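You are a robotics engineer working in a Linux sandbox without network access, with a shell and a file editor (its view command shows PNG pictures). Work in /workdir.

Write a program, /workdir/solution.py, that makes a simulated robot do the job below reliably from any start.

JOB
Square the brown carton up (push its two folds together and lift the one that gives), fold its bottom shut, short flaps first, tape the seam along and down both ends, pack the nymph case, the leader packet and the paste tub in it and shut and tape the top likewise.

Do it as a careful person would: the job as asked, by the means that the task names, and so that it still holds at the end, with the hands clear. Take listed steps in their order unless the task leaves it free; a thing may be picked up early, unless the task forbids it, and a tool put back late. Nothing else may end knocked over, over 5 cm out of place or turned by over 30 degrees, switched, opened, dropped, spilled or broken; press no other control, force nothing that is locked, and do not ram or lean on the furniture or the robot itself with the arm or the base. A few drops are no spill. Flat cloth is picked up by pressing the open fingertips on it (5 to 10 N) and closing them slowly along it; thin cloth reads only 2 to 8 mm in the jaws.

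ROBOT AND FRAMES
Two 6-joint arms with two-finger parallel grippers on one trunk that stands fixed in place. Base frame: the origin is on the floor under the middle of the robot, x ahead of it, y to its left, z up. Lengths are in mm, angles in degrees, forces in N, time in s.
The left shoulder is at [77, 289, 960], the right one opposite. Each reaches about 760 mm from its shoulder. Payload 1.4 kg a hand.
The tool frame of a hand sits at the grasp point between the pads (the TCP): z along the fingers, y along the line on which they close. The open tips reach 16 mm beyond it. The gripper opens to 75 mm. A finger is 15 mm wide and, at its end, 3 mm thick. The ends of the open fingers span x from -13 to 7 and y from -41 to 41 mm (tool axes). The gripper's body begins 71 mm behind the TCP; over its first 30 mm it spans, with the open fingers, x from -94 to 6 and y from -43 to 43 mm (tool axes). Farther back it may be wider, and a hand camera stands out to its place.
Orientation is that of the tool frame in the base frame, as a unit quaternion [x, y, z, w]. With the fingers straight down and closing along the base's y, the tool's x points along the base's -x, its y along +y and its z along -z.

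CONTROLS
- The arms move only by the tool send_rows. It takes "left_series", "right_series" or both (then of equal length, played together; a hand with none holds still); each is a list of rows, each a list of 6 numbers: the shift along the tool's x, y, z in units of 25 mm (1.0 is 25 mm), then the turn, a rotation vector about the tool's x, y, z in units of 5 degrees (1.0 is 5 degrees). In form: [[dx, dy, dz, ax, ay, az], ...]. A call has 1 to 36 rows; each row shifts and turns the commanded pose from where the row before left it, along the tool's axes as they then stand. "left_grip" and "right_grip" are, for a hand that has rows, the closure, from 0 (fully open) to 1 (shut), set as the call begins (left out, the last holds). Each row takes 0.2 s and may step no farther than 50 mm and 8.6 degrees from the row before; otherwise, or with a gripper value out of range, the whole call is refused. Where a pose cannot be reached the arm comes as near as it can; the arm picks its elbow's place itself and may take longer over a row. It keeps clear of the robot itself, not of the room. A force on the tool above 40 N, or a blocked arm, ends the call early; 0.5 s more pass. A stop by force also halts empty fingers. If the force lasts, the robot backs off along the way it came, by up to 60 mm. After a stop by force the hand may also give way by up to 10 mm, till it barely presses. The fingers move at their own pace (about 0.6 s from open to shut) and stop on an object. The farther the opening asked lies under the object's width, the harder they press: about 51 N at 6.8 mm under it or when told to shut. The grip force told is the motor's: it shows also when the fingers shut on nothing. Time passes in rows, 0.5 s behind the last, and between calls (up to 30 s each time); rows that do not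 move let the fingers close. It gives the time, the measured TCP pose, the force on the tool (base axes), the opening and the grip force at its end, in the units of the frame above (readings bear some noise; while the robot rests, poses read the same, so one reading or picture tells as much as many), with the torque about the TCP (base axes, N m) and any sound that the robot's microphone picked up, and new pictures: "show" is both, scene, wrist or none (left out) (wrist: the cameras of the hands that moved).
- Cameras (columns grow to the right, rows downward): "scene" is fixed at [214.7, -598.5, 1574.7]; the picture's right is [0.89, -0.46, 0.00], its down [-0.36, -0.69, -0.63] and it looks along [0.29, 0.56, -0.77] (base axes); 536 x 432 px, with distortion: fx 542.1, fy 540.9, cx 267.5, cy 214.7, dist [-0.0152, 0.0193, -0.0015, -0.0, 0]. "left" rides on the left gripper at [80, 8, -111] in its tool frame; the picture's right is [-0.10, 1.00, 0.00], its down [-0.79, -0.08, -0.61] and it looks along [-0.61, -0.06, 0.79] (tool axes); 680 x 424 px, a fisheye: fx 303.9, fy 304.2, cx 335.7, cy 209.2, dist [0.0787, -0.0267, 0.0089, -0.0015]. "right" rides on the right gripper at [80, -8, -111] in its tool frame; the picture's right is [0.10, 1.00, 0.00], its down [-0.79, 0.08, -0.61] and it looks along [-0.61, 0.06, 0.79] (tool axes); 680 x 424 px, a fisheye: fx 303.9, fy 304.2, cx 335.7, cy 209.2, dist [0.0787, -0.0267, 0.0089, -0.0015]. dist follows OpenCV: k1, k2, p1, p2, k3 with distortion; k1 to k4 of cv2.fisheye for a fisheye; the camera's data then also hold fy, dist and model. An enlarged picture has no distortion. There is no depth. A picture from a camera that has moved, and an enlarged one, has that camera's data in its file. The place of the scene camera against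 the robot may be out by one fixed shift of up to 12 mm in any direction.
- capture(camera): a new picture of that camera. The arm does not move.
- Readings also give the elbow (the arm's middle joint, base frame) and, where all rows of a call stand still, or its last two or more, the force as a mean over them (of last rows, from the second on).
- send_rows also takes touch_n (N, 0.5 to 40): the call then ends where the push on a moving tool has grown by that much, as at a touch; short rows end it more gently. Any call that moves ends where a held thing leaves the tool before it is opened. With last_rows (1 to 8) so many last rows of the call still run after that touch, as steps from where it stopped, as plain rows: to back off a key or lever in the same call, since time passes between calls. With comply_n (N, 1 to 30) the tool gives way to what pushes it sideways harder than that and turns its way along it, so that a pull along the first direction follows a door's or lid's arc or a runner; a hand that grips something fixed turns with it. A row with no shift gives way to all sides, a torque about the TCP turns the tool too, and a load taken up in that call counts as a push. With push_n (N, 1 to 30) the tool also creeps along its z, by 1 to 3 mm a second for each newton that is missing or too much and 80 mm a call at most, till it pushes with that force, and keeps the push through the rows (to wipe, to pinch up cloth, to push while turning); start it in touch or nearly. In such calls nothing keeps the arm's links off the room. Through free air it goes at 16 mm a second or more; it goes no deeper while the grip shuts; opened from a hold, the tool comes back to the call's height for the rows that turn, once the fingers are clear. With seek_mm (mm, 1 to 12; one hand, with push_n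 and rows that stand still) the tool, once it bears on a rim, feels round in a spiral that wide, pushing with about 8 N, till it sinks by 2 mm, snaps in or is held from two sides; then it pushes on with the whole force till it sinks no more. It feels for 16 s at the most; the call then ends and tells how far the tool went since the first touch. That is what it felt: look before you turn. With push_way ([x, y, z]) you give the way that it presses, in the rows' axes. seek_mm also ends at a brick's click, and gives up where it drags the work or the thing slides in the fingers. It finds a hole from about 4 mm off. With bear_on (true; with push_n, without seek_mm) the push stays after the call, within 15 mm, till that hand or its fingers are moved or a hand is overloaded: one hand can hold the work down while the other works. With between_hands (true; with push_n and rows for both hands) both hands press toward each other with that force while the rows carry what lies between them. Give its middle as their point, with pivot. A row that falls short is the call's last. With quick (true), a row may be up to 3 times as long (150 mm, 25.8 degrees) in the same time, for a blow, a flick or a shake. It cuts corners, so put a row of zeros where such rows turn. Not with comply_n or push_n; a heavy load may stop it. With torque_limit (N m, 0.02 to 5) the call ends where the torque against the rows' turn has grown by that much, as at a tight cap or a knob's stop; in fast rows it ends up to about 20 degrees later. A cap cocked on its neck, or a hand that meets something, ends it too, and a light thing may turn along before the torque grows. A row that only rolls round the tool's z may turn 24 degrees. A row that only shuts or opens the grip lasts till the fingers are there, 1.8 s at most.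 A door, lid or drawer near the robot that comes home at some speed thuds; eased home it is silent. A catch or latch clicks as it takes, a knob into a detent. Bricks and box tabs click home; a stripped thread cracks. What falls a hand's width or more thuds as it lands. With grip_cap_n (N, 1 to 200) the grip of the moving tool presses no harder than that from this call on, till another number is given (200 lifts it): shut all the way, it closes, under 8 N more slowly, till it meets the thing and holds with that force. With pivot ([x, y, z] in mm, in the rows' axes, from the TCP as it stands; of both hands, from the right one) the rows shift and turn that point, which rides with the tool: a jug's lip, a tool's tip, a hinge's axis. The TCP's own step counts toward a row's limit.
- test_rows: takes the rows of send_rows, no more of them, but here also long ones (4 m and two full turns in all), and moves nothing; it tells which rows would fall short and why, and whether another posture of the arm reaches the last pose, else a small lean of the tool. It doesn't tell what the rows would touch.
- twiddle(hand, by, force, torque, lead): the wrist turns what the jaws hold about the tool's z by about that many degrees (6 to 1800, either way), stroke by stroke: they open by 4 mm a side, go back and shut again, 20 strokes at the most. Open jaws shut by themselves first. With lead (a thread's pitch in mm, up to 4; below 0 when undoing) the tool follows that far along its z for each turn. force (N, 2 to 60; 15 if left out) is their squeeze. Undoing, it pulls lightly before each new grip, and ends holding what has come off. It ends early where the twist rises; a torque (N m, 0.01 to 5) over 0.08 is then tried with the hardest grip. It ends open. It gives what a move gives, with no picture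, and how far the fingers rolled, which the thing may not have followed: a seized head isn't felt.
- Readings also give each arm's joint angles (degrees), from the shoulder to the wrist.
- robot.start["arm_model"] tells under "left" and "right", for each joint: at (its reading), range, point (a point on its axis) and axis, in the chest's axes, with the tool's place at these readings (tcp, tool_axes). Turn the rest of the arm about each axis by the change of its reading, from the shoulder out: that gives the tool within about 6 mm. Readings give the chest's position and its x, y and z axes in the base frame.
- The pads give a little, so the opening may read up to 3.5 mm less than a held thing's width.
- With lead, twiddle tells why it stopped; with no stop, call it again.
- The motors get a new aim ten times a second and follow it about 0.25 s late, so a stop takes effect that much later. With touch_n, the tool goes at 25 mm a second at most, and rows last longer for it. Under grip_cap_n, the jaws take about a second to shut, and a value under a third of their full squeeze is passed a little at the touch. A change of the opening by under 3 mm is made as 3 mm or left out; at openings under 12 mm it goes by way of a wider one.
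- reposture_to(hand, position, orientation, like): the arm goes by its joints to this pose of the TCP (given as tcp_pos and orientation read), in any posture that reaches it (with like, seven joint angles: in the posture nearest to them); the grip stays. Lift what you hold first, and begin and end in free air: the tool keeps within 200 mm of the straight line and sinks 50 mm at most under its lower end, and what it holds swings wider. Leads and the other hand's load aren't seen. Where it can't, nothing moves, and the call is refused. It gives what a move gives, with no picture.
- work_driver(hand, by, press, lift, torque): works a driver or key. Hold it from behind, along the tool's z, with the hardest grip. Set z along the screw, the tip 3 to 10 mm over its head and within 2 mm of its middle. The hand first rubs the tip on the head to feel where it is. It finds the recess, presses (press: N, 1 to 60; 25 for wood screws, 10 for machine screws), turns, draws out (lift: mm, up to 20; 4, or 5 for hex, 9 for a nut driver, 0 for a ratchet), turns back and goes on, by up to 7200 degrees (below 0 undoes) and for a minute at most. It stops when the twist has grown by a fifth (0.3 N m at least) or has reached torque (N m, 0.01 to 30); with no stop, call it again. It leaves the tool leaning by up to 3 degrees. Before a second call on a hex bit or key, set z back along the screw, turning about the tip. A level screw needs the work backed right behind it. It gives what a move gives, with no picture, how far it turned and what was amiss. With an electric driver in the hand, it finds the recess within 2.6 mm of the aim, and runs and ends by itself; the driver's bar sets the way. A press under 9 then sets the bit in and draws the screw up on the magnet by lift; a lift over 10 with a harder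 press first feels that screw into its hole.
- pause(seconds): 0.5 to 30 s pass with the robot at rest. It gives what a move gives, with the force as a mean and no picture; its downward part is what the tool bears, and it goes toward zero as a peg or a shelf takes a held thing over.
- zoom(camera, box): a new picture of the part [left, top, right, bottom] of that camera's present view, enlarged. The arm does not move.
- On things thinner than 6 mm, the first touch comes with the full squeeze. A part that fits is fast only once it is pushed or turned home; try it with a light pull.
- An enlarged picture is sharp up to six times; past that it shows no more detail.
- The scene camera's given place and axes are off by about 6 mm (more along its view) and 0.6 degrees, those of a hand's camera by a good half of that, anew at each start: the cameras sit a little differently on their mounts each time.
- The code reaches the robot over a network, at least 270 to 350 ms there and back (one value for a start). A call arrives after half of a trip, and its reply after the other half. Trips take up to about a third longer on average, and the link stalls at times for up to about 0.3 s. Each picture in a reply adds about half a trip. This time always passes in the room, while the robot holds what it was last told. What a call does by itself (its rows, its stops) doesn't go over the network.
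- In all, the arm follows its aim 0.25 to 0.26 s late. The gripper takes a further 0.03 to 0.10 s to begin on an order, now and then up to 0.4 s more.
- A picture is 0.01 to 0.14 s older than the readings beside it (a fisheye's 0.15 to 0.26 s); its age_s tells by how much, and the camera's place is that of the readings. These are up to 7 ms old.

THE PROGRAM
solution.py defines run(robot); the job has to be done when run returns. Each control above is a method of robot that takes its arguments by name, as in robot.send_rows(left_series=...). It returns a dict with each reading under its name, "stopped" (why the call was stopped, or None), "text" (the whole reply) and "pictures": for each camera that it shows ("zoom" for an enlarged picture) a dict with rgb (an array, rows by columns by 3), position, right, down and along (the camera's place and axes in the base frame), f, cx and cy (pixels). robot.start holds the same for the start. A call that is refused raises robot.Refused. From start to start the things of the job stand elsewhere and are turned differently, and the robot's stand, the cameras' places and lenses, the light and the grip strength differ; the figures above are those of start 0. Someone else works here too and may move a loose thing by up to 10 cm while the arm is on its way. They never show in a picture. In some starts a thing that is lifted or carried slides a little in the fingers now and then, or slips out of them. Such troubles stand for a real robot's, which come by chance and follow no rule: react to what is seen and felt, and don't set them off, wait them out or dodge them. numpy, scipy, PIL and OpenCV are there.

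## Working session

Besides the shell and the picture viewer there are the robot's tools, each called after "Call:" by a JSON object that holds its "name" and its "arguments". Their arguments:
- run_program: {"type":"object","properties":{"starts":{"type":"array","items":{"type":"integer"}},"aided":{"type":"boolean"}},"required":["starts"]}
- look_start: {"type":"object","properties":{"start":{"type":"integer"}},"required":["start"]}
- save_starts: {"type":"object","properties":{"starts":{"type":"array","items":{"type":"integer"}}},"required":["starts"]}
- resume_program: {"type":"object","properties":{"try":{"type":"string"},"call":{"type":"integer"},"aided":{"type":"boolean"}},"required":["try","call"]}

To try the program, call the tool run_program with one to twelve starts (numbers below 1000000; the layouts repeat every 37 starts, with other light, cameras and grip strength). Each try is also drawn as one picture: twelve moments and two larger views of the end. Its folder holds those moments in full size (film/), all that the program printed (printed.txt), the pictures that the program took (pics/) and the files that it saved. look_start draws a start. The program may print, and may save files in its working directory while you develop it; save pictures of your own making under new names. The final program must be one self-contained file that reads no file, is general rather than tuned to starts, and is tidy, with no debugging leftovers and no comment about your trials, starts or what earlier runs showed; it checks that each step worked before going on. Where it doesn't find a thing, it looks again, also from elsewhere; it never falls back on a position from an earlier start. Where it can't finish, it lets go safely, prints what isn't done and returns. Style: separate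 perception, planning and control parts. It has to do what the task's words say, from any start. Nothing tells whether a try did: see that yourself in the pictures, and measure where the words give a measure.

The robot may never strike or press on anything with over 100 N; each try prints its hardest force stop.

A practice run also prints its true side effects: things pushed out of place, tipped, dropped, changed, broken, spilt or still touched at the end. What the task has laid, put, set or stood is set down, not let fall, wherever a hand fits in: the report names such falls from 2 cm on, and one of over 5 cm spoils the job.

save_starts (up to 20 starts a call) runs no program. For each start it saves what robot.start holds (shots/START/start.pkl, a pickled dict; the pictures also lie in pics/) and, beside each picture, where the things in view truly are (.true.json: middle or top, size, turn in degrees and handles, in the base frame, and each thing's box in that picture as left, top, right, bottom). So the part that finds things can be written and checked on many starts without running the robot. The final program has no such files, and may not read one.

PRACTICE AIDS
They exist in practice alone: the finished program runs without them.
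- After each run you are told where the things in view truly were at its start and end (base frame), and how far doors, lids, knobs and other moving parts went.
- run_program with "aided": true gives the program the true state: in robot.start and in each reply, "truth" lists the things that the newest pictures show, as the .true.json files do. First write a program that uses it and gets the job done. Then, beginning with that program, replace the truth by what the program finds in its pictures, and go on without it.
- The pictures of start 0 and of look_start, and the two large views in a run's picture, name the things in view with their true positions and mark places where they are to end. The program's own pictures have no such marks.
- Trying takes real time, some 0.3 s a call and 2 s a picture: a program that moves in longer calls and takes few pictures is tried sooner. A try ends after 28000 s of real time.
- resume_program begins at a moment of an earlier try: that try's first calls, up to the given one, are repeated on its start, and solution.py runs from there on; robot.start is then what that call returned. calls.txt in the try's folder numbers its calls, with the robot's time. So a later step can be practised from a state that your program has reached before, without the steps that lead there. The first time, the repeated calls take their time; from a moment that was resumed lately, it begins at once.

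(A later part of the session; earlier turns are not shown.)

```bash
cd /workdir/dev; cat geo.py things.py cam.py fit.py eyes.py
```

```text
import contextlib
import math

import cv2
import numpy as np
from scipy.optimize import least_squares
from scipy.spatial.transform import Rotation

# ---------------------------------------------------------------- geometry
# Poses are 4 x 4 matrices; lengths are in mm and angles in degrees.

X, Y, Z = np.eye(3)
HANDS = ('left', 'right')
SIDE = {'left': 1.0, 'right': -1.0}


def vec(*a):
    return np.array(a, float)


def unit(v):
    return np.asarray(v, float) / np.linalg.norm(v)


def sin(deg):
    return math.sin(math.radians(deg))


def cos(deg):
    return math.cos(math.radians(deg))


def wrap(deg, period=360.0):
    return (deg + period / 2) % period - period / 2


def heading(v):
    return math.degrees(math.atan2(v[1], v[0]))


def from_rotvec(v):
    return Rotation.from_rotvec(np.radians(v)).as_matrix()


def rotvec(R):
    return np.degrees(Rotation.from_matrix(R[:3, :3]).as_rotvec())


def rot(axis, deg):
    return from_rotvec(unit(axis) * deg)


def frame(z, x):
    """The orientation with this z axis whose x axis lies nearest to the given one."""
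    z = unit(z)
    x = unit(x - z * (x @ z))
    return np.column_stack([x, np.cross(z, x), z])


def pose(p=(0, 0, 0), R=np.eye(3)):
    T = np.eye(4)
    T[:3, :3], T[:3, 3] = R, p
    return T


def pos(T):
    return T[:3, 3].copy()


def inv(T):
    return pose(-T[:3, :3].T @ T[:3, 3], T[:3, :3].T)


def apply(T, points):
    return np.asarray(points, float) @ T[:3, :3].T + T[:3, 3]


def shifted(T, v):
    return pose(pos(T) + v, T[:3, :3])


def placed(x, y, z, yaw):
    return pose((x, y, z), rot(Z, yaw))


def blend(A, B, t):
    turn = rotvec(A[:3, :3].T @ B[:3, :3])
    return pose(pos(A) + t * (pos(B) - pos(A)), A[:3, :3] @ from_rotvec(t * turn))


def gap(A, B):
    """Distance and angle between two poses."""
    return np.linalg.norm(pos(A) - pos(B)), np.linalg.norm(rotvec(A[:3, :3].T @ B[:3, :3]))


DOWN = frame(-Z, -X)
TIP = 16.0


def tip_at(p, R):
    """The tool pose that puts the fingertips at p."""
    return pose(p - TIP * R[:, 2], R)


def tip_of(T):
    return apply(T, (0, 0, TIP))


# ---------------------------------------------------------------- arm model

LIMITS = np.array([[-148, 173], [-88, 118], [2, 175], [-88, 88], [2, 178], [-118, 118]], float)
STIFFNESS = vec(300, 250, 250, 13, 13, 7)        # N m per radian
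UPPER_ARM, FOREARM = 264.0, math.hypot(245, 60)
WRIST = vec(-44.0, 0, -166.3)                    # in the tool frame


def shoulder(hand):
    return vec(60, 300 * SIDE[hand], 960)


def joints(hand, T):
    """Joint angles for a tool pose, and the margin to the limits (below 0: out of reach)."""
    s = SIDE[hand]
    w = apply(T, WRIST) - shoulder(hand)
    azimuth = heading(w)
    R = rot(Z, -azimuth) @ T[:3, :3]
    yaw = math.degrees(math.asin(np.clip(R[1, 2], -1, 1)))
    pitch = wrap(math.degrees(math.atan2(-R[2, 2], R[0, 2])) - 90) + 90
    r = math.hypot(w[0], w[1]) - 20 - 74 * cos(pitch)
    h = w[2] + 74 * sin(pitch)
    d, a, b = math.hypot(r, h), UPPER_ARM, FOREARM
    elbow = math.acos(np.clip((a * a + b * b - d * d) / (2 * a * b), -1, 1))
    lift = math.atan2(h, r) + math.acos(np.clip((a * a + d * d - b * b) / (2 * a * d), -1, 1))
    q2 = 90 - math.degrees(lift)
    q3 = 180 - math.degrees(elbow - math.atan2(60, 245))
    roll = heading((rot(Y, pitch) @ rot(Z, yaw) @ frame(X, -Z)).T @ R[:, 0])
    q = vec(-s * azimuth, q2, q3, pitch - q2 - q3 + 90, 90 + s * yaw, -s * roll)
    return q, min(np.min(q - LIMITS[:, 0]), np.min(LIMITS[:, 1] - q), a + b - d)


def forward(hand, q):
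    """Tool pose for these joint angles, and the joints' centres from shoulder to wrist."""
    s = SIDE[hand]
    R = rot(Z, -s * q[0])
    points = [shoulder(hand) + R @ vec(20, 0, 0)]
    for angle, link in ((q[1], (0, 0, 264)), (q[2] - 90, (245, 0, 60)), (q[3], (74, 0, 0))):
        R = R @ rot(Y, angle)
        points.append(points[-1] + R @ vec(*link))
    R = R @ rot(Z, s * (q[4] - 90)) @ rot(X, -s * q[5]) @ frame(X, -Z)
    return pose(points[-1] - R @ WRIST, R), points


def loaded(hand, T, pushes):
    """The command with which the soft arm stands at T while it exerts these (force, point) pairs."""
    q, _ = joints(hand, T)
    here = forward(hand, q)[0]
    torque = np.zeros(6)
    for i in range(6):
        moved = forward(hand, q + 0.01 * np.eye(6)[i])[0]
        for force, at in pushes:
            point = apply(inv(T), at)
            torque[i] += (apply(moved, point) - apply(here, point)) @ force / 1000 / math.radians(0.01)
    return forward(hand, q + np.degrees(torque / STIFFNESS))[0] @ inv(here) @ T


def pressing(hand, T, force, at=None):
    return loaded(hand, T, [(force, tip_of(T) if at is None else at)])
# ---------------------------------------------------------------- the things of the job

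TABLE = 730.0

# The carton's frame lies in the middle of its walls: x along the seam, z to the end being worked on.
HALF_LONG, HALF_SHORT, BOARD, FLAP = 100.0, 70.0, 3.5, 70.0
SHORT_HINGE, LONG_HINGE = 42.0, 46.0
SHUT_FACE = LONG_HINGE + BOARD
ON_FLAPS, ON_BOTTOM = TABLE + LONG_HINGE + FLAP, TABLE + 48
# The flat carton's frame lies under its middle: the bottom flaps point along -x, the folds lie on y.
FOLD = HALF_LONG + HALF_SHORT
FLAT_SIZE = (2 * (LONG_HINGE + FLAP), 2 * FOLD, 11.0)

# The gun's frame lies in its roller: x from the handle to the roller, z along the roller's axis.
ROLLER, ROLLER_HALF = 12.0, 25.0
GUN_LEVEL = TABLE + 29
GUN_MIDDLE = vec(-141.5, 50.5, 0)
TAPE_ROLL = vec(-107.5, 60, 0)
GUN_WEIGHT = 5.0
ROLL_RADIUS = 54.0
GUN_OUTLINE = np.array([(x + r * cos(a), y + r * sin(a), 0) for a in range(0, 360, 30)
                        for x, y, r in ((0, 0, ROLLER), (-45, 25, 25), (*TAPE_ROLL[:2], ROLL_RADIUS))]
                       + [(u, v, 0) for u in range(-295, -160, 20) for v in (22, 45)])

CASE, PACKET, TUB = 'nymph case', 'leader packet', 'paste tub'
SIZE = {CASE: (96.0, 56.0, 26.0), PACKET: (80.0, 52.0, 28.0), TUB: (45.0, 45.0, 32.0)}


# What a hand's camera sees of its own gripper, in the tool frame; a finger's y counts from its pad.
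FINGER = [(x, y, z) for x, depth, z in ((7, 2, 16), (-13, 2, 16), (7, 23, -56), (7, 23, -75), (-60, 23, -71)) for y in (0, depth)]
PALM = [(x, y, z) for x in (-90, 6) for y in range(-42, 43, 14) for z in (-71, -100)]
# ---------------------------------------------------------------- perception: the hands' cameras

PLAIN, CARD, RED, AMBER, ORANGE, TEAL, YELLOW, WHITE, DARK, WOOD = range(10)


def rising(x, low, high):
    return np.clip((x - low) / (high - low), 0, 1)


def blurred(image, sigma):
    return cv2.GaussianBlur(image, (0, 0), sigma)


def tints(light, u, v):
    """How well each pixel fits each tint, from its log brightness and its log ratios red/green and green/blue."""
    grey = rising(np.hypot(u, v), 0.3, 0.15)
    rules = {PLAIN: [0 * u],
             CARD: [rising(v - u, -0.02, 0.08), rising(u, -0.08, 0.02), rising(v, 0.08, 0.16)],
             RED: [rising(u - v, 0.17, 0.4)],
             AMBER: [rising(v - u, 0.1, 0.3), rising(u, 0.15, 0.25)],
             ORANGE: [rising(u, 0.36, 0.48), rising(v, 0.2, 0.35)],
             TEAL: [rising(u, -0.1, -0.25), rising(v - u * 0.08, 0.1, 0.04)],
             YELLOW: [rising(v - 2 * u, 0.15, 0.4), rising(u, -0.1, -0.03)],
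             WHITE: [grey, rising(light, 4.6, 4.9)],
             DARK: [rising(light, 4.45, 4.1)],
             WOOD: [rising(v - u, 0.06, -0.01), rising(u, 0.1, 0.17), rising(u, 0.55, 0.45)]}
    return np.array([np.min(rules[k], axis=0) for k in sorted(rules)], np.float32)


class View:
    """A picture of a hand's fisheye camera, with the readings of the moment."""

    def __init__(self, picture, tcp, hand, width):
        self.tcp, self.hand = tcp, hand
        axes = np.column_stack([picture[k] for k in ('right', 'down', 'along')])
        self.camera = pose(picture['position'], Rotation.from_matrix(axes).as_matrix())
        self.focal = vec(picture['f'], picture['fy'])
        self.centre = vec(picture['cx'], picture['cy'])
        self.lens = np.r_[np.asarray(picture['dist'], float)[::-1], 1.0]
        logs = np.log(blurred(np.asarray(picture['rgb'], np.float32), 0.9) + 10)
        light, u, v = logs.mean(2), logs[..., 0] - logs[..., 1], logs[..., 1] - logs[..., 2]
        self.colour = np.dstack([light, 2.5 * (v - u), u + v])
        self.tints = tints(light, blurred(u, 0.8), blurred(v, 0.8))
        self.clear = self.unhidden(width)
        self.rgb = picture['rgb']  #DEV
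        self.id = len(SEEN) - 1  #DEV

    def project(self, points, camera=None):
        p = apply(inv(self.camera if camera is None else camera), points)
        across = np.hypot(p[..., 0], p[..., 1]) + 1e-9
        angle = np.minimum(np.arctan2(across, p[..., 2]), 1.6)
        return p[..., :2] * (angle * np.polyval(self.lens, angle ** 2) / across)[..., None] * self.focal + self.centre

    def rays(self, pixels, camera=None):
        q = (np.asarray(pixels, float) - self.centre) / self.focal
        radius = np.linalg.norm(q, axis=-1, keepdims=True) + 1e-9
        angles = np.linspace(0, 1.6, 400)
        angle = np.interp(radius, angles * np.polyval(self.lens, angles ** 2), angles)
        ways = np.concatenate([q / radius * np.sin(angle), np.cos(angle)], axis=-1)
        return ways @ (self.camera if camera is None else camera)[:3, :3].T

    def unhidden(self, width):
        """The pixels that lie inside the lens's circle and beside the gripper."""
        clear = np.zeros(self.colour.shape[:2], np.uint8)
        cv2.circle(clear, tuple(int(c) for c in self.centre), 335, 1, -1)
        finger = [(x, width / 2 + y, z) for x, y, z in FINGER]
        for solid in (finger, finger * vec(1, -1, 1), PALM):
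            outline = cv2.convexHull(self.project(apply(self.tcp, solid)).astype(np.int32))
            cv2.fillConvexPoly(clear, outline, 0)
        return cv2.erode(clear, np.ones((9, 9)), borderValue=0)

    def sees(self, pixels):
        column, row = np.moveaxis(np.rint(pixels).astype(int), -1, 0)
        return self.clear[row.clip(0, self.clear.shape[0] - 1), column.clip(0, self.clear.shape[1] - 1)] > 0
# ---------------------------------------------------------------- perception: fitting shapes to pictures
# A shape is a pair: an array of flat four-cornered faces, and the tint of each.

def first_hits(origin, rays, faces):
    """The face that each ray meets first (-1: none), and how far off."""
    corners = faces - origin
    sides = (rays @ np.cross(corners, np.roll(corners, -1, 1)).reshape(-1, 3).T).reshape(len(rays), -1, 4)
    normals = face_normals(faces)
    depth = (normals * corners[:, 0]).sum(1) / (rays @ normals.T + 1e-12)
    depth[~(((sides >= 0).all(2) | (sides <= 0).all(2)) & (depth > 0))] = 1e6
    nearest = depth.min(1)
    return np.where(nearest < 1e6, depth.argmin(1), -1), nearest


def face_normals(faces):
    normals = np.cross(faces[:, 2] - faces[:, 0], faces[:, 3] - faces[:, 1])
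    return normals / (np.linalg.norm(normals, axis=1, keepdims=True) + 1e-9)


def sampled(image, pixels):
    flat = np.asarray(pixels, np.float32).reshape(len(pixels), -1, 2)
    return cv2.remap(image, flat, None, cv2.INTER_LINEAR, borderMode=cv2.BORDER_REPLICATE).reshape(*pixels.shape[:-1], -1)


class Outline:
    """Points on those edges of a shape that a camera can see, with the tints on both sides."""

    def __init__(self, view, camera, shape, spacing, only=None):
        faces, tint = shape
        self.view, self.spacing = view, spacing
        corners = view.project(faces, camera)
        lengths = np.linalg.norm(np.roll(corners, -1, 1) - corners, axis=2).clip(0, 600)
        if only is not None:
            lengths[np.arange(len(faces)) != only] = 0
        run = np.cumsum(lengths.ravel())
        marks = np.arange(spacing / 2, run[-1], spacing)
        edge = np.searchsorted(run, marks)
        self.face, self.side = np.divmod(edge, 4)
        self.share = 1 - (run[edge] - marks) / lengths.ravel()[edge]
        self.keep(view.sees(view.project(self.points(faces), camera)))
        self.inner = self.outer = self.face
        if len(self):
            self.keep_visible(camera, faces, tint)

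    def __len__(self):
        return len(self.face)

    def keep(self, chosen):
        self.face, self.side, self.share = self.face[chosen], self.side[chosen], self.share[chosen]

    def keep_visible(self, camera, faces, tint):
        pixels, normals = self.image(faces, camera)
        rays = self.view.rays(np.vstack([pixels - 0.8 * normals, pixels + 0.8 * normals]), camera)
        (inner, outer), (near, far) = (a.reshape(2, -1) for a in first_hits(pos(camera), rays, faces))
        depth = np.linalg.norm(self.points(faces) - pos(camera), axis=1)
        ways = face_normals(faces)
        bent = np.abs((ways[inner] * ways[outer]).sum(1)) < cos(35)
        joined = np.abs(far - depth) < 3 + 0.012 * depth
        shows = np.where(joined, (bent | (tint[inner] != tint[outer])) & (inner > outer), far > depth)
        chosen = (inner == self.face) & shows
        self.keep(chosen)
        self.inner, self.outer = tint[inner[chosen]], np.where(outer < 0, PLAIN, tint[outer])[chosen]

    def points(self, faces, further=0.0):
        start, end = faces[self.face, self.side], faces[self.face, (self.side + 1) % 4]
        return start + (self.share + further)[:, None] * (end - start)

    def image(self, faces, camera):
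        """The points in the picture, and the normals that lead out of their faces."""
        points = self.points(faces)
        inward = points + 0.02 * (faces[self.face].mean(1) - points)
        pixels, ahead, within = self.view.project(np.stack([points, self.points(faces, 0.02), inward]), camera)
        normals = (ahead - pixels)[:, ::-1] * (1, -1)
        normals *= np.sign((normals * (pixels - within)).sum(1))[:, None]
        return pixels, normals / (np.linalg.norm(normals, axis=1, keepdims=True) + 1e-12)

    def evidence(self, pixels, normals, reach):
        """How much each place along the normals, up to reach pixels either way, looks like the edge."""
        steps = np.arange(-reach - 3, reach + 4)[:, None, None] * normals[:, None, None]
        places = pixels[:, None, None] + steps + vec(-3, -1, 1, 3)[:, None] * (normals[:, ::-1] * (1, -1))[:, None, None]
        colour = sampled(self.view.colour, places).mean(2)
        step = np.linalg.norm(colour[:, 4:-2] - colour[:, 2:-4], axis=2)
        tint = np.zeros(colour.shape[:2])
        for k in set(self.inner) | set(self.outer):
            sign = (self.inner == k) * 1.0 - (self.outer == k)
            tint += sign[:, None] * sampled(self.view.tints[k], places).mean((2, 3))
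        change = (tint[:, :-6] + tint[:, 1:-5] - tint[:, 5:-1] - tint[:, 6:]) / 2
        return step / (step + 0.15) + 0.5 * change

    def support(self, faces, camera, reach=2):
        """The evidence at each point, less what any place would give."""
        if not len(self):
            return np.zeros(0)
        return self.evidence(*self.image(faces, camera), reach).max(1) - 0.4


def edge_maps(view):
    """Pictures at a third of the size: the edges in each of eight directions, then the tints."""
    if not hasattr(view, 'maps'):
        smooth = blurred(view.colour, 1.2)
        dx, dy = (cv2.Sobel(smooth, -1, *order, scale=0.3) for order in ((1, 0), (0, 1)))
        steps = [np.linalg.norm(dx * cos(a) + dy * sin(a), axis=2) for a in np.arange(8) * 22.5]
        steps = [np.maximum(steps[k] - 0.8 * steps[k - 4], 0) for k in range(8)]
        edges = [blurred(cv2.dilate(s / (s + 0.08), np.ones((5, 5))), 2) for s in steps]
        maps = [(e - 0.8 * blurred(e, 12)) * view.clear for e in edges]
        maps += [0.5 * (blurred(t, 2) - 0.5 * blurred(t, 12)) * view.clear for t in view.tints]
        view.maps = np.pad(np.array(maps, np.float32)[:, ::3, ::3], ((0, 0), (40, 40), (40, 40)))
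    return view.maps


def best_shift(outline, faces, camera, slack):
    """The score and the shift in the picture at which an outline fits best; slack is the shift's spread."""
    pixels, normals = outline.image(faces, camera)
    reach = int(min(slack * 0.75, 16)) + 1
    windows = np.lib.stride_tricks.sliding_window_view(edge_maps(outline.view), (2 * reach + 1,) * 2, (1, 2))

    def total(layer, places):
        column, row = (np.rint(places / 3).astype(int) + 40 - reach).T
        return windows[layer, row.clip(0, windows.shape[1] - 1), column.clip(0, windows.shape[2] - 1)].sum(0)

    scores = total(np.rint(np.arctan2(normals[:, 1], normals[:, 0]) * 8 / np.pi).astype(int) % 8, pixels)
    for tint, sign in ((outline.inner, -1), (outline.outer, 1)):
        m = (outline.inner != outline.outer) & (tint != PLAIN)
        scores += total(8 + tint[m], (pixels + 4 * sign * normals)[m]) - total(8 + tint[m], (pixels - 4 * sign * normals)[m])
    shifts = 3.0 * np.stack(np.meshgrid(*[np.arange(-reach, reach + 1)] * 2), -1)
    scores = scores * outline.spacing - 12 * (shifts ** 2).sum(2) / slack ** 2
    return scores.max(), shifts.reshape(-1, 2)[scores.argmax()]


class Fit:
    """Fits a shape's parameters to pictures, together with the errors of the hands that carry the cameras.

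    The first three parameters are x, y and yaw. A hand's error is a turn about its tool point and a shift.
    """

    def __init__(self, views, shape, guess, spread, turn=3.0):
        self.views, self.shape = views, shape
        self.guess, self.spread = vec(*guess), vec(*spread)
        self.slack = vec(turn, turn, turn, 4, 4, 4)
        self.params, self.errors = self.guess.copy(), np.zeros((len(views), 6))
        self.score = self.share = -1.0

    def camera(self, k, error=None):
        view, error = self.views[k], self.errors[k] if error is None else error
        about = pose(pos(view.tcp))
        return about @ pose(error[3:], from_rotvec(error[:3])) @ inv(about) @ view.camera

    def outlines(self, spacing, only=None):
        shape = self.shape(self.params)
        return [Outline(view, self.camera(k), shape, spacing, only) for k, view in enumerate(self.views)]

    def search(self, reach, step, yaws, spacing=9):
        """Tries places and turns round the guess."""
        offsets = np.arange(-(reach // step), reach // step + 1) * step
        moves = [vec(x, y, 0) for x in offsets for y in offsets if np.hypot(x, y) < reach + step / 2]
        cameras, best = [self.camera(k) for k in range(len(self.views))], (-np.inf,)
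        for yaw in yaws:
            self.params = self.guess + yaw * (np.arange(len(self.guess)) == 2)
            faces, outlines = self.shape(self.params)[0], self.outlines(spacing)
            for move in moves:
                found = [best_shift(o, faces + move, c, 5.5 * self.slack[0] + step / 4) if len(o) else (0, np.zeros(2))
                         for o, c in zip(outlines, cameras)]
                score = sum(f[0] for f in found) - 6 * ((vec(*move[:2], yaw) / self.spread[:3]) ** 2).sum()
                if score > best[0]:
                    best = score, self.params + np.r_[move[:2], np.zeros(len(self.guess) - 2)], found, outlines
        _, self.params, found, outlines = best
        faces = self.shape(self.params)[0]
        aims = []
        for outline, camera, (_, shift) in zip(outlines, cameras, found):
            pixels, normals = outline.image(faces, camera)
            aims.append((pixels + shift, normals, np.full(len(outline), 0.5)))
        self.solve(outlines, aims, 3)
        return self

    def solve(self, outlines, aims, rounds=1):
        """Moves the outlines' points toward their aims: (pixels, normals, weights) for each picture."""
        n = len(self.params)
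        spread = np.r_[self.spread, np.tile(self.slack, len(self.views))]
        for _ in range(rounds):
            moved = [self.shape(self.params + 0.1 * d)[0] for d in np.vstack([np.zeros(n), np.eye(n)])]
            H, g = np.diag(spread ** -2.0), np.r_[self.guess - self.params, -self.errors.ravel()] / spread ** 2
            for k, (outline, (pixels, normals, weights)) in enumerate(zip(outlines, aims)):
                points = np.array([outline.points(faces) for faces in moved])
                images = np.vstack([outline.view.project(points, self.camera(k)),
                                    [outline.view.project(points[0], self.camera(k, self.errors[k] + 0.1 * d)) for d in np.eye(6)]])
                misses = ((pixels - images) * normals).sum(2)
                J, used = (misses[0] - misses[1:]) / 0.1, np.r_[:n, n + 6 * k:n + 6 * k + 6]
                H[np.ix_(used, used)] += J * weights @ J.T
                g[used] += J * weights @ misses[0]
            change = np.linalg.solve(H, g)
            self.params, self.errors = self.params + change[:n], self.errors + change[n:].reshape(-1, 6)

    def refine(self, reaches=(9, 6, 4, 3), spacing=6):
        """Draws the outlines to the edges that lie near them."""
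        for reach in reaches:
            faces, outlines, aims = self.shape(self.params)[0], self.outlines(spacing), []
            offsets = np.arange(-reach, reach + 1)
            for k, outline in enumerate(outlines):
                pixels, normals = outline.image(faces, self.camera(k))
                if not len(outline):
                    aims.append((pixels, normals, np.zeros(0)))
                    continue
                odds = np.exp(7 * (outline.evidence(pixels, normals, reach) - 0.45) - 1.5 * (offsets / reach) ** 2)
                mean = odds @ offsets / odds.sum(1)
                scatter = odds @ offsets ** 2 / odds.sum(1) - mean ** 2
                weights = odds.sum(1) / (odds.sum(1) + 1.5 * reach) / (3 + scatter) / (1 + (2 * mean / reach) ** 2)
                aims.append((pixels + mean[:, None] * normals, normals, weights * spacing / 12))
            self.solve(outlines, aims, 2)
        support = self.support(spacing)
        self.score, self.share = support.sum() * spacing, (support > 0).sum() / (len(support) + 5)
        return self

    def support(self, spacing, only=None):
        faces = self.shape(self.params)[0]
        return np.concatenate([o.support(faces, self.camera(k)) for k, o in enumerate(self.outlines(spacing, only))])

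    def scan(self, index, values, face):
        """Sets one parameter to the value at which this face's edges fit best."""
        scores = []
        for value in values:
            self.params[index] = value
            scores.append(self.support(5, face).sum() - min(abs(value - self.guess[index]) / 15, 2))
        self.params[index] = self.guess[index] = values[np.argmax(scores)]

    def filled(self):
        """How well the faces' tints fit the pictures, from 0 to 1."""
        faces, tint = self.shape(self.params)
        fits = [np.zeros(3)]
        for k, view in enumerate(self.views):
            corners = view.project(faces, self.camera(k)).reshape(-1, 2)
            pixels = np.stack(np.meshgrid(*np.linspace(corners.min(0), corners.max(0), 24).T), -1).reshape(-1, 2)
            hit, _ = first_hits(pos(self.camera(k)), view.rays(pixels, self.camera(k)), faces)
            chosen = (hit >= 0) & (tint[hit] != PLAIN) & view.sees(pixels)
            column, row = np.rint(pixels[chosen]).astype(int).T
            fits.append(view.tints[tint[hit[chosen]], row, column])
        return np.concatenate(fits).mean()
# ---------------------------------------------------------------- perception: the things of the job

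class Carton(collections.namedtuple('Carton', 'pose shear shorts longs legs', defaults=(0.0, (0.0, 0.0), (0.0, 0.0), 0.0))):
    """The squared carton. Its flaps' angles are listed +x, -x and +y, -y; legs is that of the other end's."""

    def offset(self):
        """How far the shear shifts the middle of the -y wall along x."""
        return -HALF_SHORT * sin(self.shear)

    def params(self):
        return vec(*self.pose[:2, 3], 0, self.shear, *self.shorts, *self.longs)

    def changed(self, params):
        P = pose((*params[:2], self.pose[2, 3]), rot(Z, params[2]) @ self.pose[:3, :3])
        return Carton(P, params[3], tuple(params[4:6]), tuple(params[6:8]), self.legs)

    def shape(self):
        """The outer faces of the four flaps, the four walls and the other end's flaps."""
        across = vec(sin(self.shear), cos(self.shear), 0)
        sides = [(s * HALF_LONG * X, s * np.cross(across, Z), HALF_SHORT * across, SHORT_HINGE) for s in (1, -1)]
        sides += [(s * HALF_SHORT * across, s * Y, HALF_LONG * X, LONG_HINGE) for s in (1, -1)]
        flaps, walls, legs = [], [], []
        for (middle, out, half, hinge), angle in zip(sides, self.shorts + self.longs):
            roots = []
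            for end, a, faces in ((Z, angle, flaps), (-Z, self.legs, legs)):
                root = middle + end * hinge + BOARD * (out * cos(a) + end * sin(a))
                edge = root + FLAP * (end * cos(a) - out * sin(a))
                faces.append([root - half, root + half, edge + half, edge - half])
                roots.append(middle + BOARD * out + end * (root @ end))
            wide = half + BOARD * unit(half)
            walls.append([roots[1] - wide, roots[1] + wide, roots[0] + wide, roots[0] - wide])
        return apply(self.pose, flaps + walls + legs), np.full(12, CARD)


def carton_fit(views, guess, spread, turn=3.0):
    return Fit(views, lambda params: guess.changed(params).shape(), guess.params(), spread, turn)
```

```bash
cd /workdir/dev; cat job.py | sed -n 1,400p
```

```text
# ---------------------------------------------------------------- control: the steps of the job

SHUT = {h: 1.0 for h in HANDS}


def closure(width):
    return float(np.clip(1 - width / 75, 0, 1))


class Bench:
    """Knows where things are and looks again when they are needed."""

    def __init__(self, rig):
        self.rig = rig
        self.ground = self.flat = self.gun = self.carton = self.spot = None
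        self.items = {}

    def watch(self, poses):
        with contextlib.suppress(Stuck):
            self.rig.travel(poses, {h: 0.0 for h in poses})
        return [self.rig.view(h) for h in poses]

    def overview(self, stations, hands=HANDS):
        return [view for station in stations for view in self.watch({h: surveying(h, *station) for h in hands})]

    def survey(self):
        views = []
        for stations in (OVERVIEW, SECOND_OVERVIEW):
            views += self.overview(stations)
            self.flat, self.gun = find_flat(views), find_gun(views)
            self.items = {name: find_item(views, name) for name in SIZE}
            if all(T is not None for T in (self.flat, self.gun, *self.items.values())):
                break
        else:
            raise Stuck('the carton, the gun or an item is not to be seen')
        loose = [footprint(self.flat, FLAT_SIZE), self.gun_footprint()]
        self.ground = Ground(views, loose + [footprint(A, SIZE[n]) for n, A in self.items.items()])
        self.spot = work_spot(self.ground.edge, self.ground.back)

    def gun_footprint(self):
        return apply(self.gun, GUN_OUTLINE)[:, :2]

    def see(self, what, find, target, hands=HANDS):
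        """Looks at a place, then from elsewhere, then over the whole table, till find gives a result."""
        for poses in viewpoints(hands, target) + [None]:
            found = find(self.watch(poses) if poses else self.overview(OVERVIEW, hands))
            if found is not None:
                return found
        raise Stuck(f'the {what} is not to be seen')

    def see_flat(self):
        self.flat = self.see('flat carton', find_flat, pos(self.flat))
        return self.flat

    def see_gun(self):
        self.gun = self.see('tape gun', lambda views: find_gun(views, self.gun), apply(self.gun, GUN_MIDDLE), ('left',))
        return self.gun

    def see_item(self, name):
        self.items[name] = self.see(name, lambda views: find_item(views, name), pos(self.items[name]), ('right',))
        return self.items[name]

    def see_carton(self, **expected):
        guess = self.carton._replace(**expected)
        self.carton = self.see('carton', lambda views: fit_carton(views, guess), pos(guess.pose) + 30 * Z)
        return self.carton

    def room(self, points, beside=()):
        """How far these points lie from the table's edge and from all that stands on it but the things named."""
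        others = [footprint(A, SIZE[n]) for n, A in self.items.items() if n not in beside]
        if self.flat is not None and 'carton' not in beside:
            others.append(footprint(self.flat, FLAT_SIZE))
        if self.carton is not None:
            others.append(footprint(self.carton.pose, (220, 160)))
        return min([self.ground.room(points)] + [distance(points, other) for other in others])


class Items:
    """Handles the three items with the right hand."""

    def __init__(self, rig, bench):
        self.rig, self.bench = rig, bench

    def outline(self, name):
        return footprint(self.bench.items[name], SIZE[name])

    def drag_nearer(self, name):
        """Draws an item that is too far to grasp toward the arm, with the fingertips on its top."""
        rig, A = self.rig, self.bench.items[name]
        v = drag_way(name, A, lambda points: self.bench.room(points, [name]))
        log('drag', name, I(pos(A)), I(v), round(self.bench.room(self.outline(name) + v[:2], [name])))  #DEV
        rig.travel({'right': drag_pose(name, A, 60)}, {'right': 1})
        rig.settle({'right': drag_pose(name, A, 15)}, tries=1)
        rig.drag({'right': [drag_pose(name, shifted(A, t * v)) for t in np.linspace(0, 1, 5)]})
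        self.bench.items[name] = shifted(A, v)

    def pick(self, name, offset=0.0):
        """Takes an item; returns the hand's pose in the item's frame."""
        rig, bench, width = self.rig, self.bench, SIZE[name][1]
        A = bench.see_item(name)
        for _ in range(8):
            G = item_grasp(name, A, offset)
            if G is None:
                self.drag_nearer(name)
                A = bench.see_item(name)
                continue
            rig.travel({'right': up(G, 60)}, {'right': 0})
            rig.settle({'right': up(G, 45)}, tries=1)
            seen = find_item([rig.view('right')], name, A)
            if seen is None:
                rig.lift('right', 80)
                A = bench.see_item(name)
                continue
            moved, A = gap(A, seen), seen
            bench.items[name] = A
            if moved[0] > 20 or moved[1] > 15 or item_grasp(name, A, offset) is None:
                continue
            G = A @ min(item_grasps(name, offset), key=lambda T: gap(A @ T, G)[1])
            rig.settle({'right': up(G, 22)}, tries=1)
            if not rig.go('right', G, step=10) and abs(rig.grip('right', 1, 25) - width) < 6:
                rig.go('right', up(G, 45), step=15)
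                if abs(rig.width('right') - width) < 6:
                    return inv(A) @ G
            rig.grip('right', 0)
            rig.lift('right', 70)
            A = bench.see_item(name)
        raise Stuck(f'the {name} could not be picked up')

    def holding(self, name):
        return abs(self.rig.width('right') - SIZE[name][1]) < 6

    def carry(self, name, *stations):
        """Carries the held item through these poses; tells whether it is still held."""
        for T in stations:
            self.rig.go('right', *by_joints('right', self.rig.aim('right'), T), step=25)
            if not self.holding(name):
                self.bench.items[name][:2, 3] = tip_of(self.rig.pose('right'))[:2]
                self.rig.lift('right', 40)
                return False
        return True

    def place_for(self, name, zone, grasp):
        """A place outside the zone for an item, and the room round it."""
        def room(points):
            return min(self.bench.room(points, [name]), distance(points, zone))

        return free_place(name, self.bench.items[name], grasp, room)

    def set_aside(self, name, zone):
        rig, items = self.rig, self.bench.items
        grasp = self.pick(name)
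        B, _ = self.place_for(name, zone, grasp)
        log('aside', name, show(items[name]), show(B), round(_))  #DEV
        if self.carry(name, up(B @ grasp, 45)):
            rig.settle({'right': up(B @ grasp, 15)}, tries=1)
            rig.go('right', up(B @ grasp, -3), step=8)
            items[name] = B
            rig.grip('right', 0)
            rig.go('right', up(B @ grasp, 45))
            rig.lift('right', 35)

    def clear(self, zone):
        """Brings all items within reach, but away from where the carton will be handled."""
        bench, items, moved = self.bench, self.bench.items, set()
        for _ in range(16):
            names = sorted(items, key=lambda n: np.linalg.norm(pos(items[n]) - shoulder('right')))
            grasps = {n: item_grasp(n, items[n], STOWAGE[n][0]) for n in names}
            near, far = [n for n in names if grasps[n] is not None], [n for n in names if grasps[n] is None]
            needed = [zone]
            for k, n in enumerate(far):
                v = drag_way(n, items[n], lambda points: bench.room(points, near + far[:k + 1]))
                needed += [self.outline(n) + t * v[:2] for t in np.linspace(0, 1, 6)]
            needed = np.vstack(needed)
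            blocking = [n for n in near if distance(self.outline(n), needed) < 12]
            if blocking:
                name = blocking[0]
                if self.place_for(name, needed, inv(items[name]) @ grasps[name])[1] < 18:
                    name = next((n for n in near if n != name and n not in moved), name)
                self.set_aside(name, needed)
                moved.add(name)
            elif far:
                name = far[0]
                bench.see_item(name)
                self.drag_nearer(name)
            else:
                return
            bench.see_item(name)
        raise Stuck('the items could not be brought within reach and out of the way')

    def lower(self, name, depth):
        """Lowers the held item into the carton, where it should rest with the fingertips at this depth."""
        rig, bench = self.rig, self.bench
        rig.settle({'right': stowing_pose(name, bench.carton.pose, 150)}, tries=1, step=15)
        bench.carton = fit_carton([rig.view('right')], bench.carton, steady=True) or bench.carton
        C = bench.carton.pose
        if rig.go('right', *[stowing_pose(name, C, z) for z in (150, 110, 66)], step=15, touch_n=14):
            return False
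        rig.settle({'right': stowing_pose(name, C, 66)})
        if not rig.go('right', *[stowing_pose(name, C, z) for z in (30, depth + 10)], step=10, touch_n=14):
            rig.touch('right', -16 * Z, 5)
        return rig.tip('right', C)[2] < depth + 30

    def stow(self, name):
        """Lays an item on the carton's middle strip, which the short flaps leave free."""
        rig, bench = self.rig, self.bench
        offset, _, _, foot = STOWAGE[name]
        for _ in range(3):
            C = bench.carton.pose
            rig.travel({'left': parked('left')})
            self.pick(name, offset)
            over = stowing_pose(name, C, 150)
            beside = [reachable('right', tip_at(vec(C[0, 3] + 5, C[1, 3] - 195, z), rig.aim('right')[:3, :3]))
                      for z in (TABLE + 75, tip_of(over)[2])]
            if not self.carry(name, *beside, over):
                continue
            if not any(self.lower(name, foot + SIZE[name][2] - GRIP_DEPTH) for _ in range(3)):
                raise Stuck(f'the {name} does not go into the carton')
            C = bench.carton.pose
            log('stowed', name, I(rig.tip('right', C)))  #DEV
            rig.grip('right', closure(SIZE[name][1] + 10))
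            rig.go('right', *[stowing_pose(name, C, z) for z in (30, 100, 150)], step=20)
            del bench.items[name]
            bench.see_carton()
            return
        raise Stuck(f'the {name} could not be packed')


class Gun:
    """Handles the tape gun with the left hand."""

    def __init__(self, rig, bench):
        self.rig, self.bench = rig, bench
        self.home = self.ready = None
        self.in_hand = False
        self.free_trim = np.eye(4)
        self.bias = np.zeros(4)

    def take(self, grasp):
        """Grips the gun where it was last seen; tells whether that worked."""
        rig, bench, U = self.rig, self.bench, self.bench.gun
        rig.travel({'left': up(U @ grasp, 90)}, {'left': 0})
        rig.settle({'left': up(U @ grasp, 60)}, tries=1)
        seen = find_gun([rig.view('left')], U)
        if seen is not None and gap(seen @ grasp, U @ grasp)[0] < 30:
            bench.gun = U = seen
            rig.settle({'left': up(U @ grasp, 40)}, tries=1)
            self.free_trim = rig.trim['left']
            self.in_hand = not rig.go('left', U @ grasp, step=15) and 17 < rig.grip('left', 1) < 27
        if not self.in_hand:
            rig.grip('left', 0)
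            rig.lift('left', 90)
        return self.in_hand

    def check(self, stopped):
        """Raises if the last move was stopped or has lost the gun."""
        if self.rig.width('left') < 15:
            self.in_hand = False
            self.rig.trim['left'] = self.free_trim
            raise Dropped('the tape gun slipped out of the fingers')
        if stopped:
            raise Stuck('the tape gun was stopped')

    def release(self, U, grasp):
        rig = self.rig
        rig.trim['left'] = self.free_trim
        rig.go('left', up(U @ grasp, -2), step=10)
        rig.grip('left', 0.2)
        self.in_hand, self.bench.gun = False, U
        rig.go('left', up(U @ grasp, 50), reachable('left', up(U @ grasp, 110)))

    def bearing(self, U, grasp):
        return loaded('left', U @ grasp, [(GUN_WEIGHT * Z, apply(U, (-130, 48, 0)))])

    def lay(self, goal):
        """Moves the lying gun to another place on the table."""
        rig, bench = self.rig, self.bench
        for _ in range(8):
            off = gap(bench.see_gun() @ pose(GUN_MIDDLE), goal @ pose(GUN_MIDDLE))
            if off[0] < 22 and off[1] < 10:
                return
            grasp, way = gun_move(bench.ground.back, bench.gun, goal)
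            if grasp is None:
                raise Stuck('the tape gun lies out of reach')
            if self.take(grasp):
                way = gun_way(bench.ground.back, bench.gun, up(way[-1], -12))
                rig.go('left', *[self.bearing(U, grasp) for U in way], step=20, turn=5)
                self.release(up(rig.aim('left') @ inv(grasp), -12) if rig.last['stopped'] else up(way[-1], -12), grasp)
        raise Stuck('the tape gun could not be laid in place')

    def lay_ready(self):
        if self.home is None:
            self.home = self.bench.see_gun()
            self.ready = gun_ready(self.bench.ground.edge, self.bench.ground.back, self.home)
        self.lay(self.ready)

    def carry(self, *stations):
        for T in stations:
            self.check(self.rig.go('left', *by_joints('left', self.rig.aim('left'), T), step=20, turn=6))

    def roller(self, C):
        """Where the readings put the roller on the carton, and the gun's pitch."""
        U = inv(C) @ self.rig.pose('left') @ inv(TAPING_GRASP)
        return np.r_[pos(U), heading((-U[0, 0], -U[2, 0]))]

    def to(self, C, x, z, pitch, push=(0, 0), step=8.0, pressed=None, within=None):
        """Moves the roller in the seam's plane; what it misses across the push is made up next time."""
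        goal, free = vec(x, 0, z, pitch), vec(pressed != 'wall', 1, pressed != 'top', 1)
        for _ in range(1 if within is None else 4):
            aim = goal + self.bias
            self.check(self.rig.go('left', taping_pose(C, aim[:3], aim[3], push), step=step, turn=4))
            missed = free * (goal - self.roller(C))
            self.bias = np.clip(self.bias + 0.6 * missed, -30, 30)
            if pressed == 'top':
                self.bias[2] += np.clip(self.rig.last['left_force'][2] + push[1] + 2, -4, 8)
            if within is not None and np.abs(missed[:3]).max() < within:
                return

    def sighted(self, C):
        """The carton's frame, shifted so that the readings give the roller's place as it is seen."""
        view = self.rig.view('right')
        carton = fit_carton([view], self.bench.carton, steady=True)
        if carton is None:
            return C
        self.bench.carton = carton
        read = self.rig.pose('left') @ inv(TAPING_GRASP)
        seen = find_roller(view, carton, apply(inv(C), pos(read)))
        return C if seen is None else shifted(carton.pose, pos(read) - apply(carton.pose, seen))

    def tape(self):
        """Lays one strip up the near end, along the seam and down the far end, and cuts it.

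        Tells for each of these three parts whether the tape was heard to run off the roll unbroken.
        """
        rig, C = self.rig, self.bench.carton.pose
        wall, top = HALF_LONG + BOARD + ROLLER, SHUT_FACE + ROLLER
        self.bias = np.zeros(4)
        self.carry(self.bearing(up(self.bench.gun, 150), TAPING_GRASP), taping_pose(C, (45, 155, 120), 82))
        self.check(rig.go('left', taping_pose(C, (-95, 105, 115), 88), step=25))
        self.to(C, -132, 78, 84, step=15)
        self.to(C, -128, 64, 80, within=8)
        C = self.sighted(C)
        self.to(C, -130, 40, 80)
        self.to(C, -129, 4, 79, step=12, within=4)
        rig.listen()
        self.to(C, -wall, 4, 79, (4, 0), 6, 'wall')
        self.to(C, -wall, 20, 80, (4, 1.5), 8, 'wall')
        start = rig.listen()
        self.to(C, -wall, 42, 80, (4, 1.5), 8, 'wall')
        near = rig.listen()
        self.to(C, -wall, 56, 82, (1.5, 0), 8, 'wall')
        self.to(C, -110, top + 9, 87, within=8)
        self.to(C, -90, top + 6, 92)
        lifted = self.bias[2]
        self.to(C, -88, top, 92, (0, -8), 8, 'top')
        for x in (-84, -56, -28):
            C = self.sighted(C)
            self.to(C, x, top, 92, (2.5, -8), 8, 'top')
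        self.leave_seam()
        for x, pitch, *lead in ((-3, 83, 8, 0), (22, 70, 6, 2), (46, 59, 1, 6), (68, 49, -2, 4)):
            C = self.sighted(C)
            self.bias[1:3] += lead
            self.to(C, x, top, pitch, (2.5, -7), 8, 'top')
        self.steady()
        C = self.sighted(C)
        self.to(C, 92, top, 40, (2.5, -6), 8, 'top')
        C = self.sighted(C)
        self.to(C, 100, top, 38, (2.5, -6), 8, 'top', within=9)
        self.bias[2] = lifted
        self.to(C, wall + 12, top - 4, 38)
        self.to(C, wall + 13, 36, 38, within=6)
        along = rig.listen()
        self.to(C, wall, 36, 38, (-4, 0), 8, 'wall')
        for z in (20, 6):
            self.to(C, wall, z, 38, (-4, -1), 8, 'wall')
        far = rig.listen()
        for pitch in (45, 55, 63):
            self.to(C, wall, 6, pitch, (-4, 0), 8, 'wall')
            if rig.heard.endswith('snap'):
                break
        log('tape', start, '|', near, '|', along, '|', far, '|', rig.heard, pitch)  #DEV
        self.to(C, wall + 22, 12, pitch)
        self.to(C, wall + 18, 100, 72, step=20)
        rig.lift('right', 90, step=20)
        return vec('rip' in start + near, 'rip' in along and 'snap' not in near + along, 'rip' in far) > 0

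    def leave_seam(self):
        """Once the tape holds the flaps, the right hand makes way."""
        C = self.bench.carton.pose
        self.rig.go('right', hold_pose(C, SHUT_FACE + 12, 18), step=12)
        self.rig.go('right', hold_pose(C, SHUT_FACE + 18, -90), step=20)

    def steady(self):
        """The right hand holds the carton beside the seam, against the push on the far end."""
        C = self.bench.carton.pose
        self.rig.go('right', shifted(steady_pose(C, 25), -50 * C[:3, 1]), steady_pose(C, 18), step=20)
        self.rig.go('right', steady_pose(C, 0, 12), step=10)

    def put_down(self):
        self.carry(*[self.bearing(up(self.ready, height), TAPING_GRASP) for height in (185, 20)])
        self.release(self.ready, TAPING_GRASP)
```

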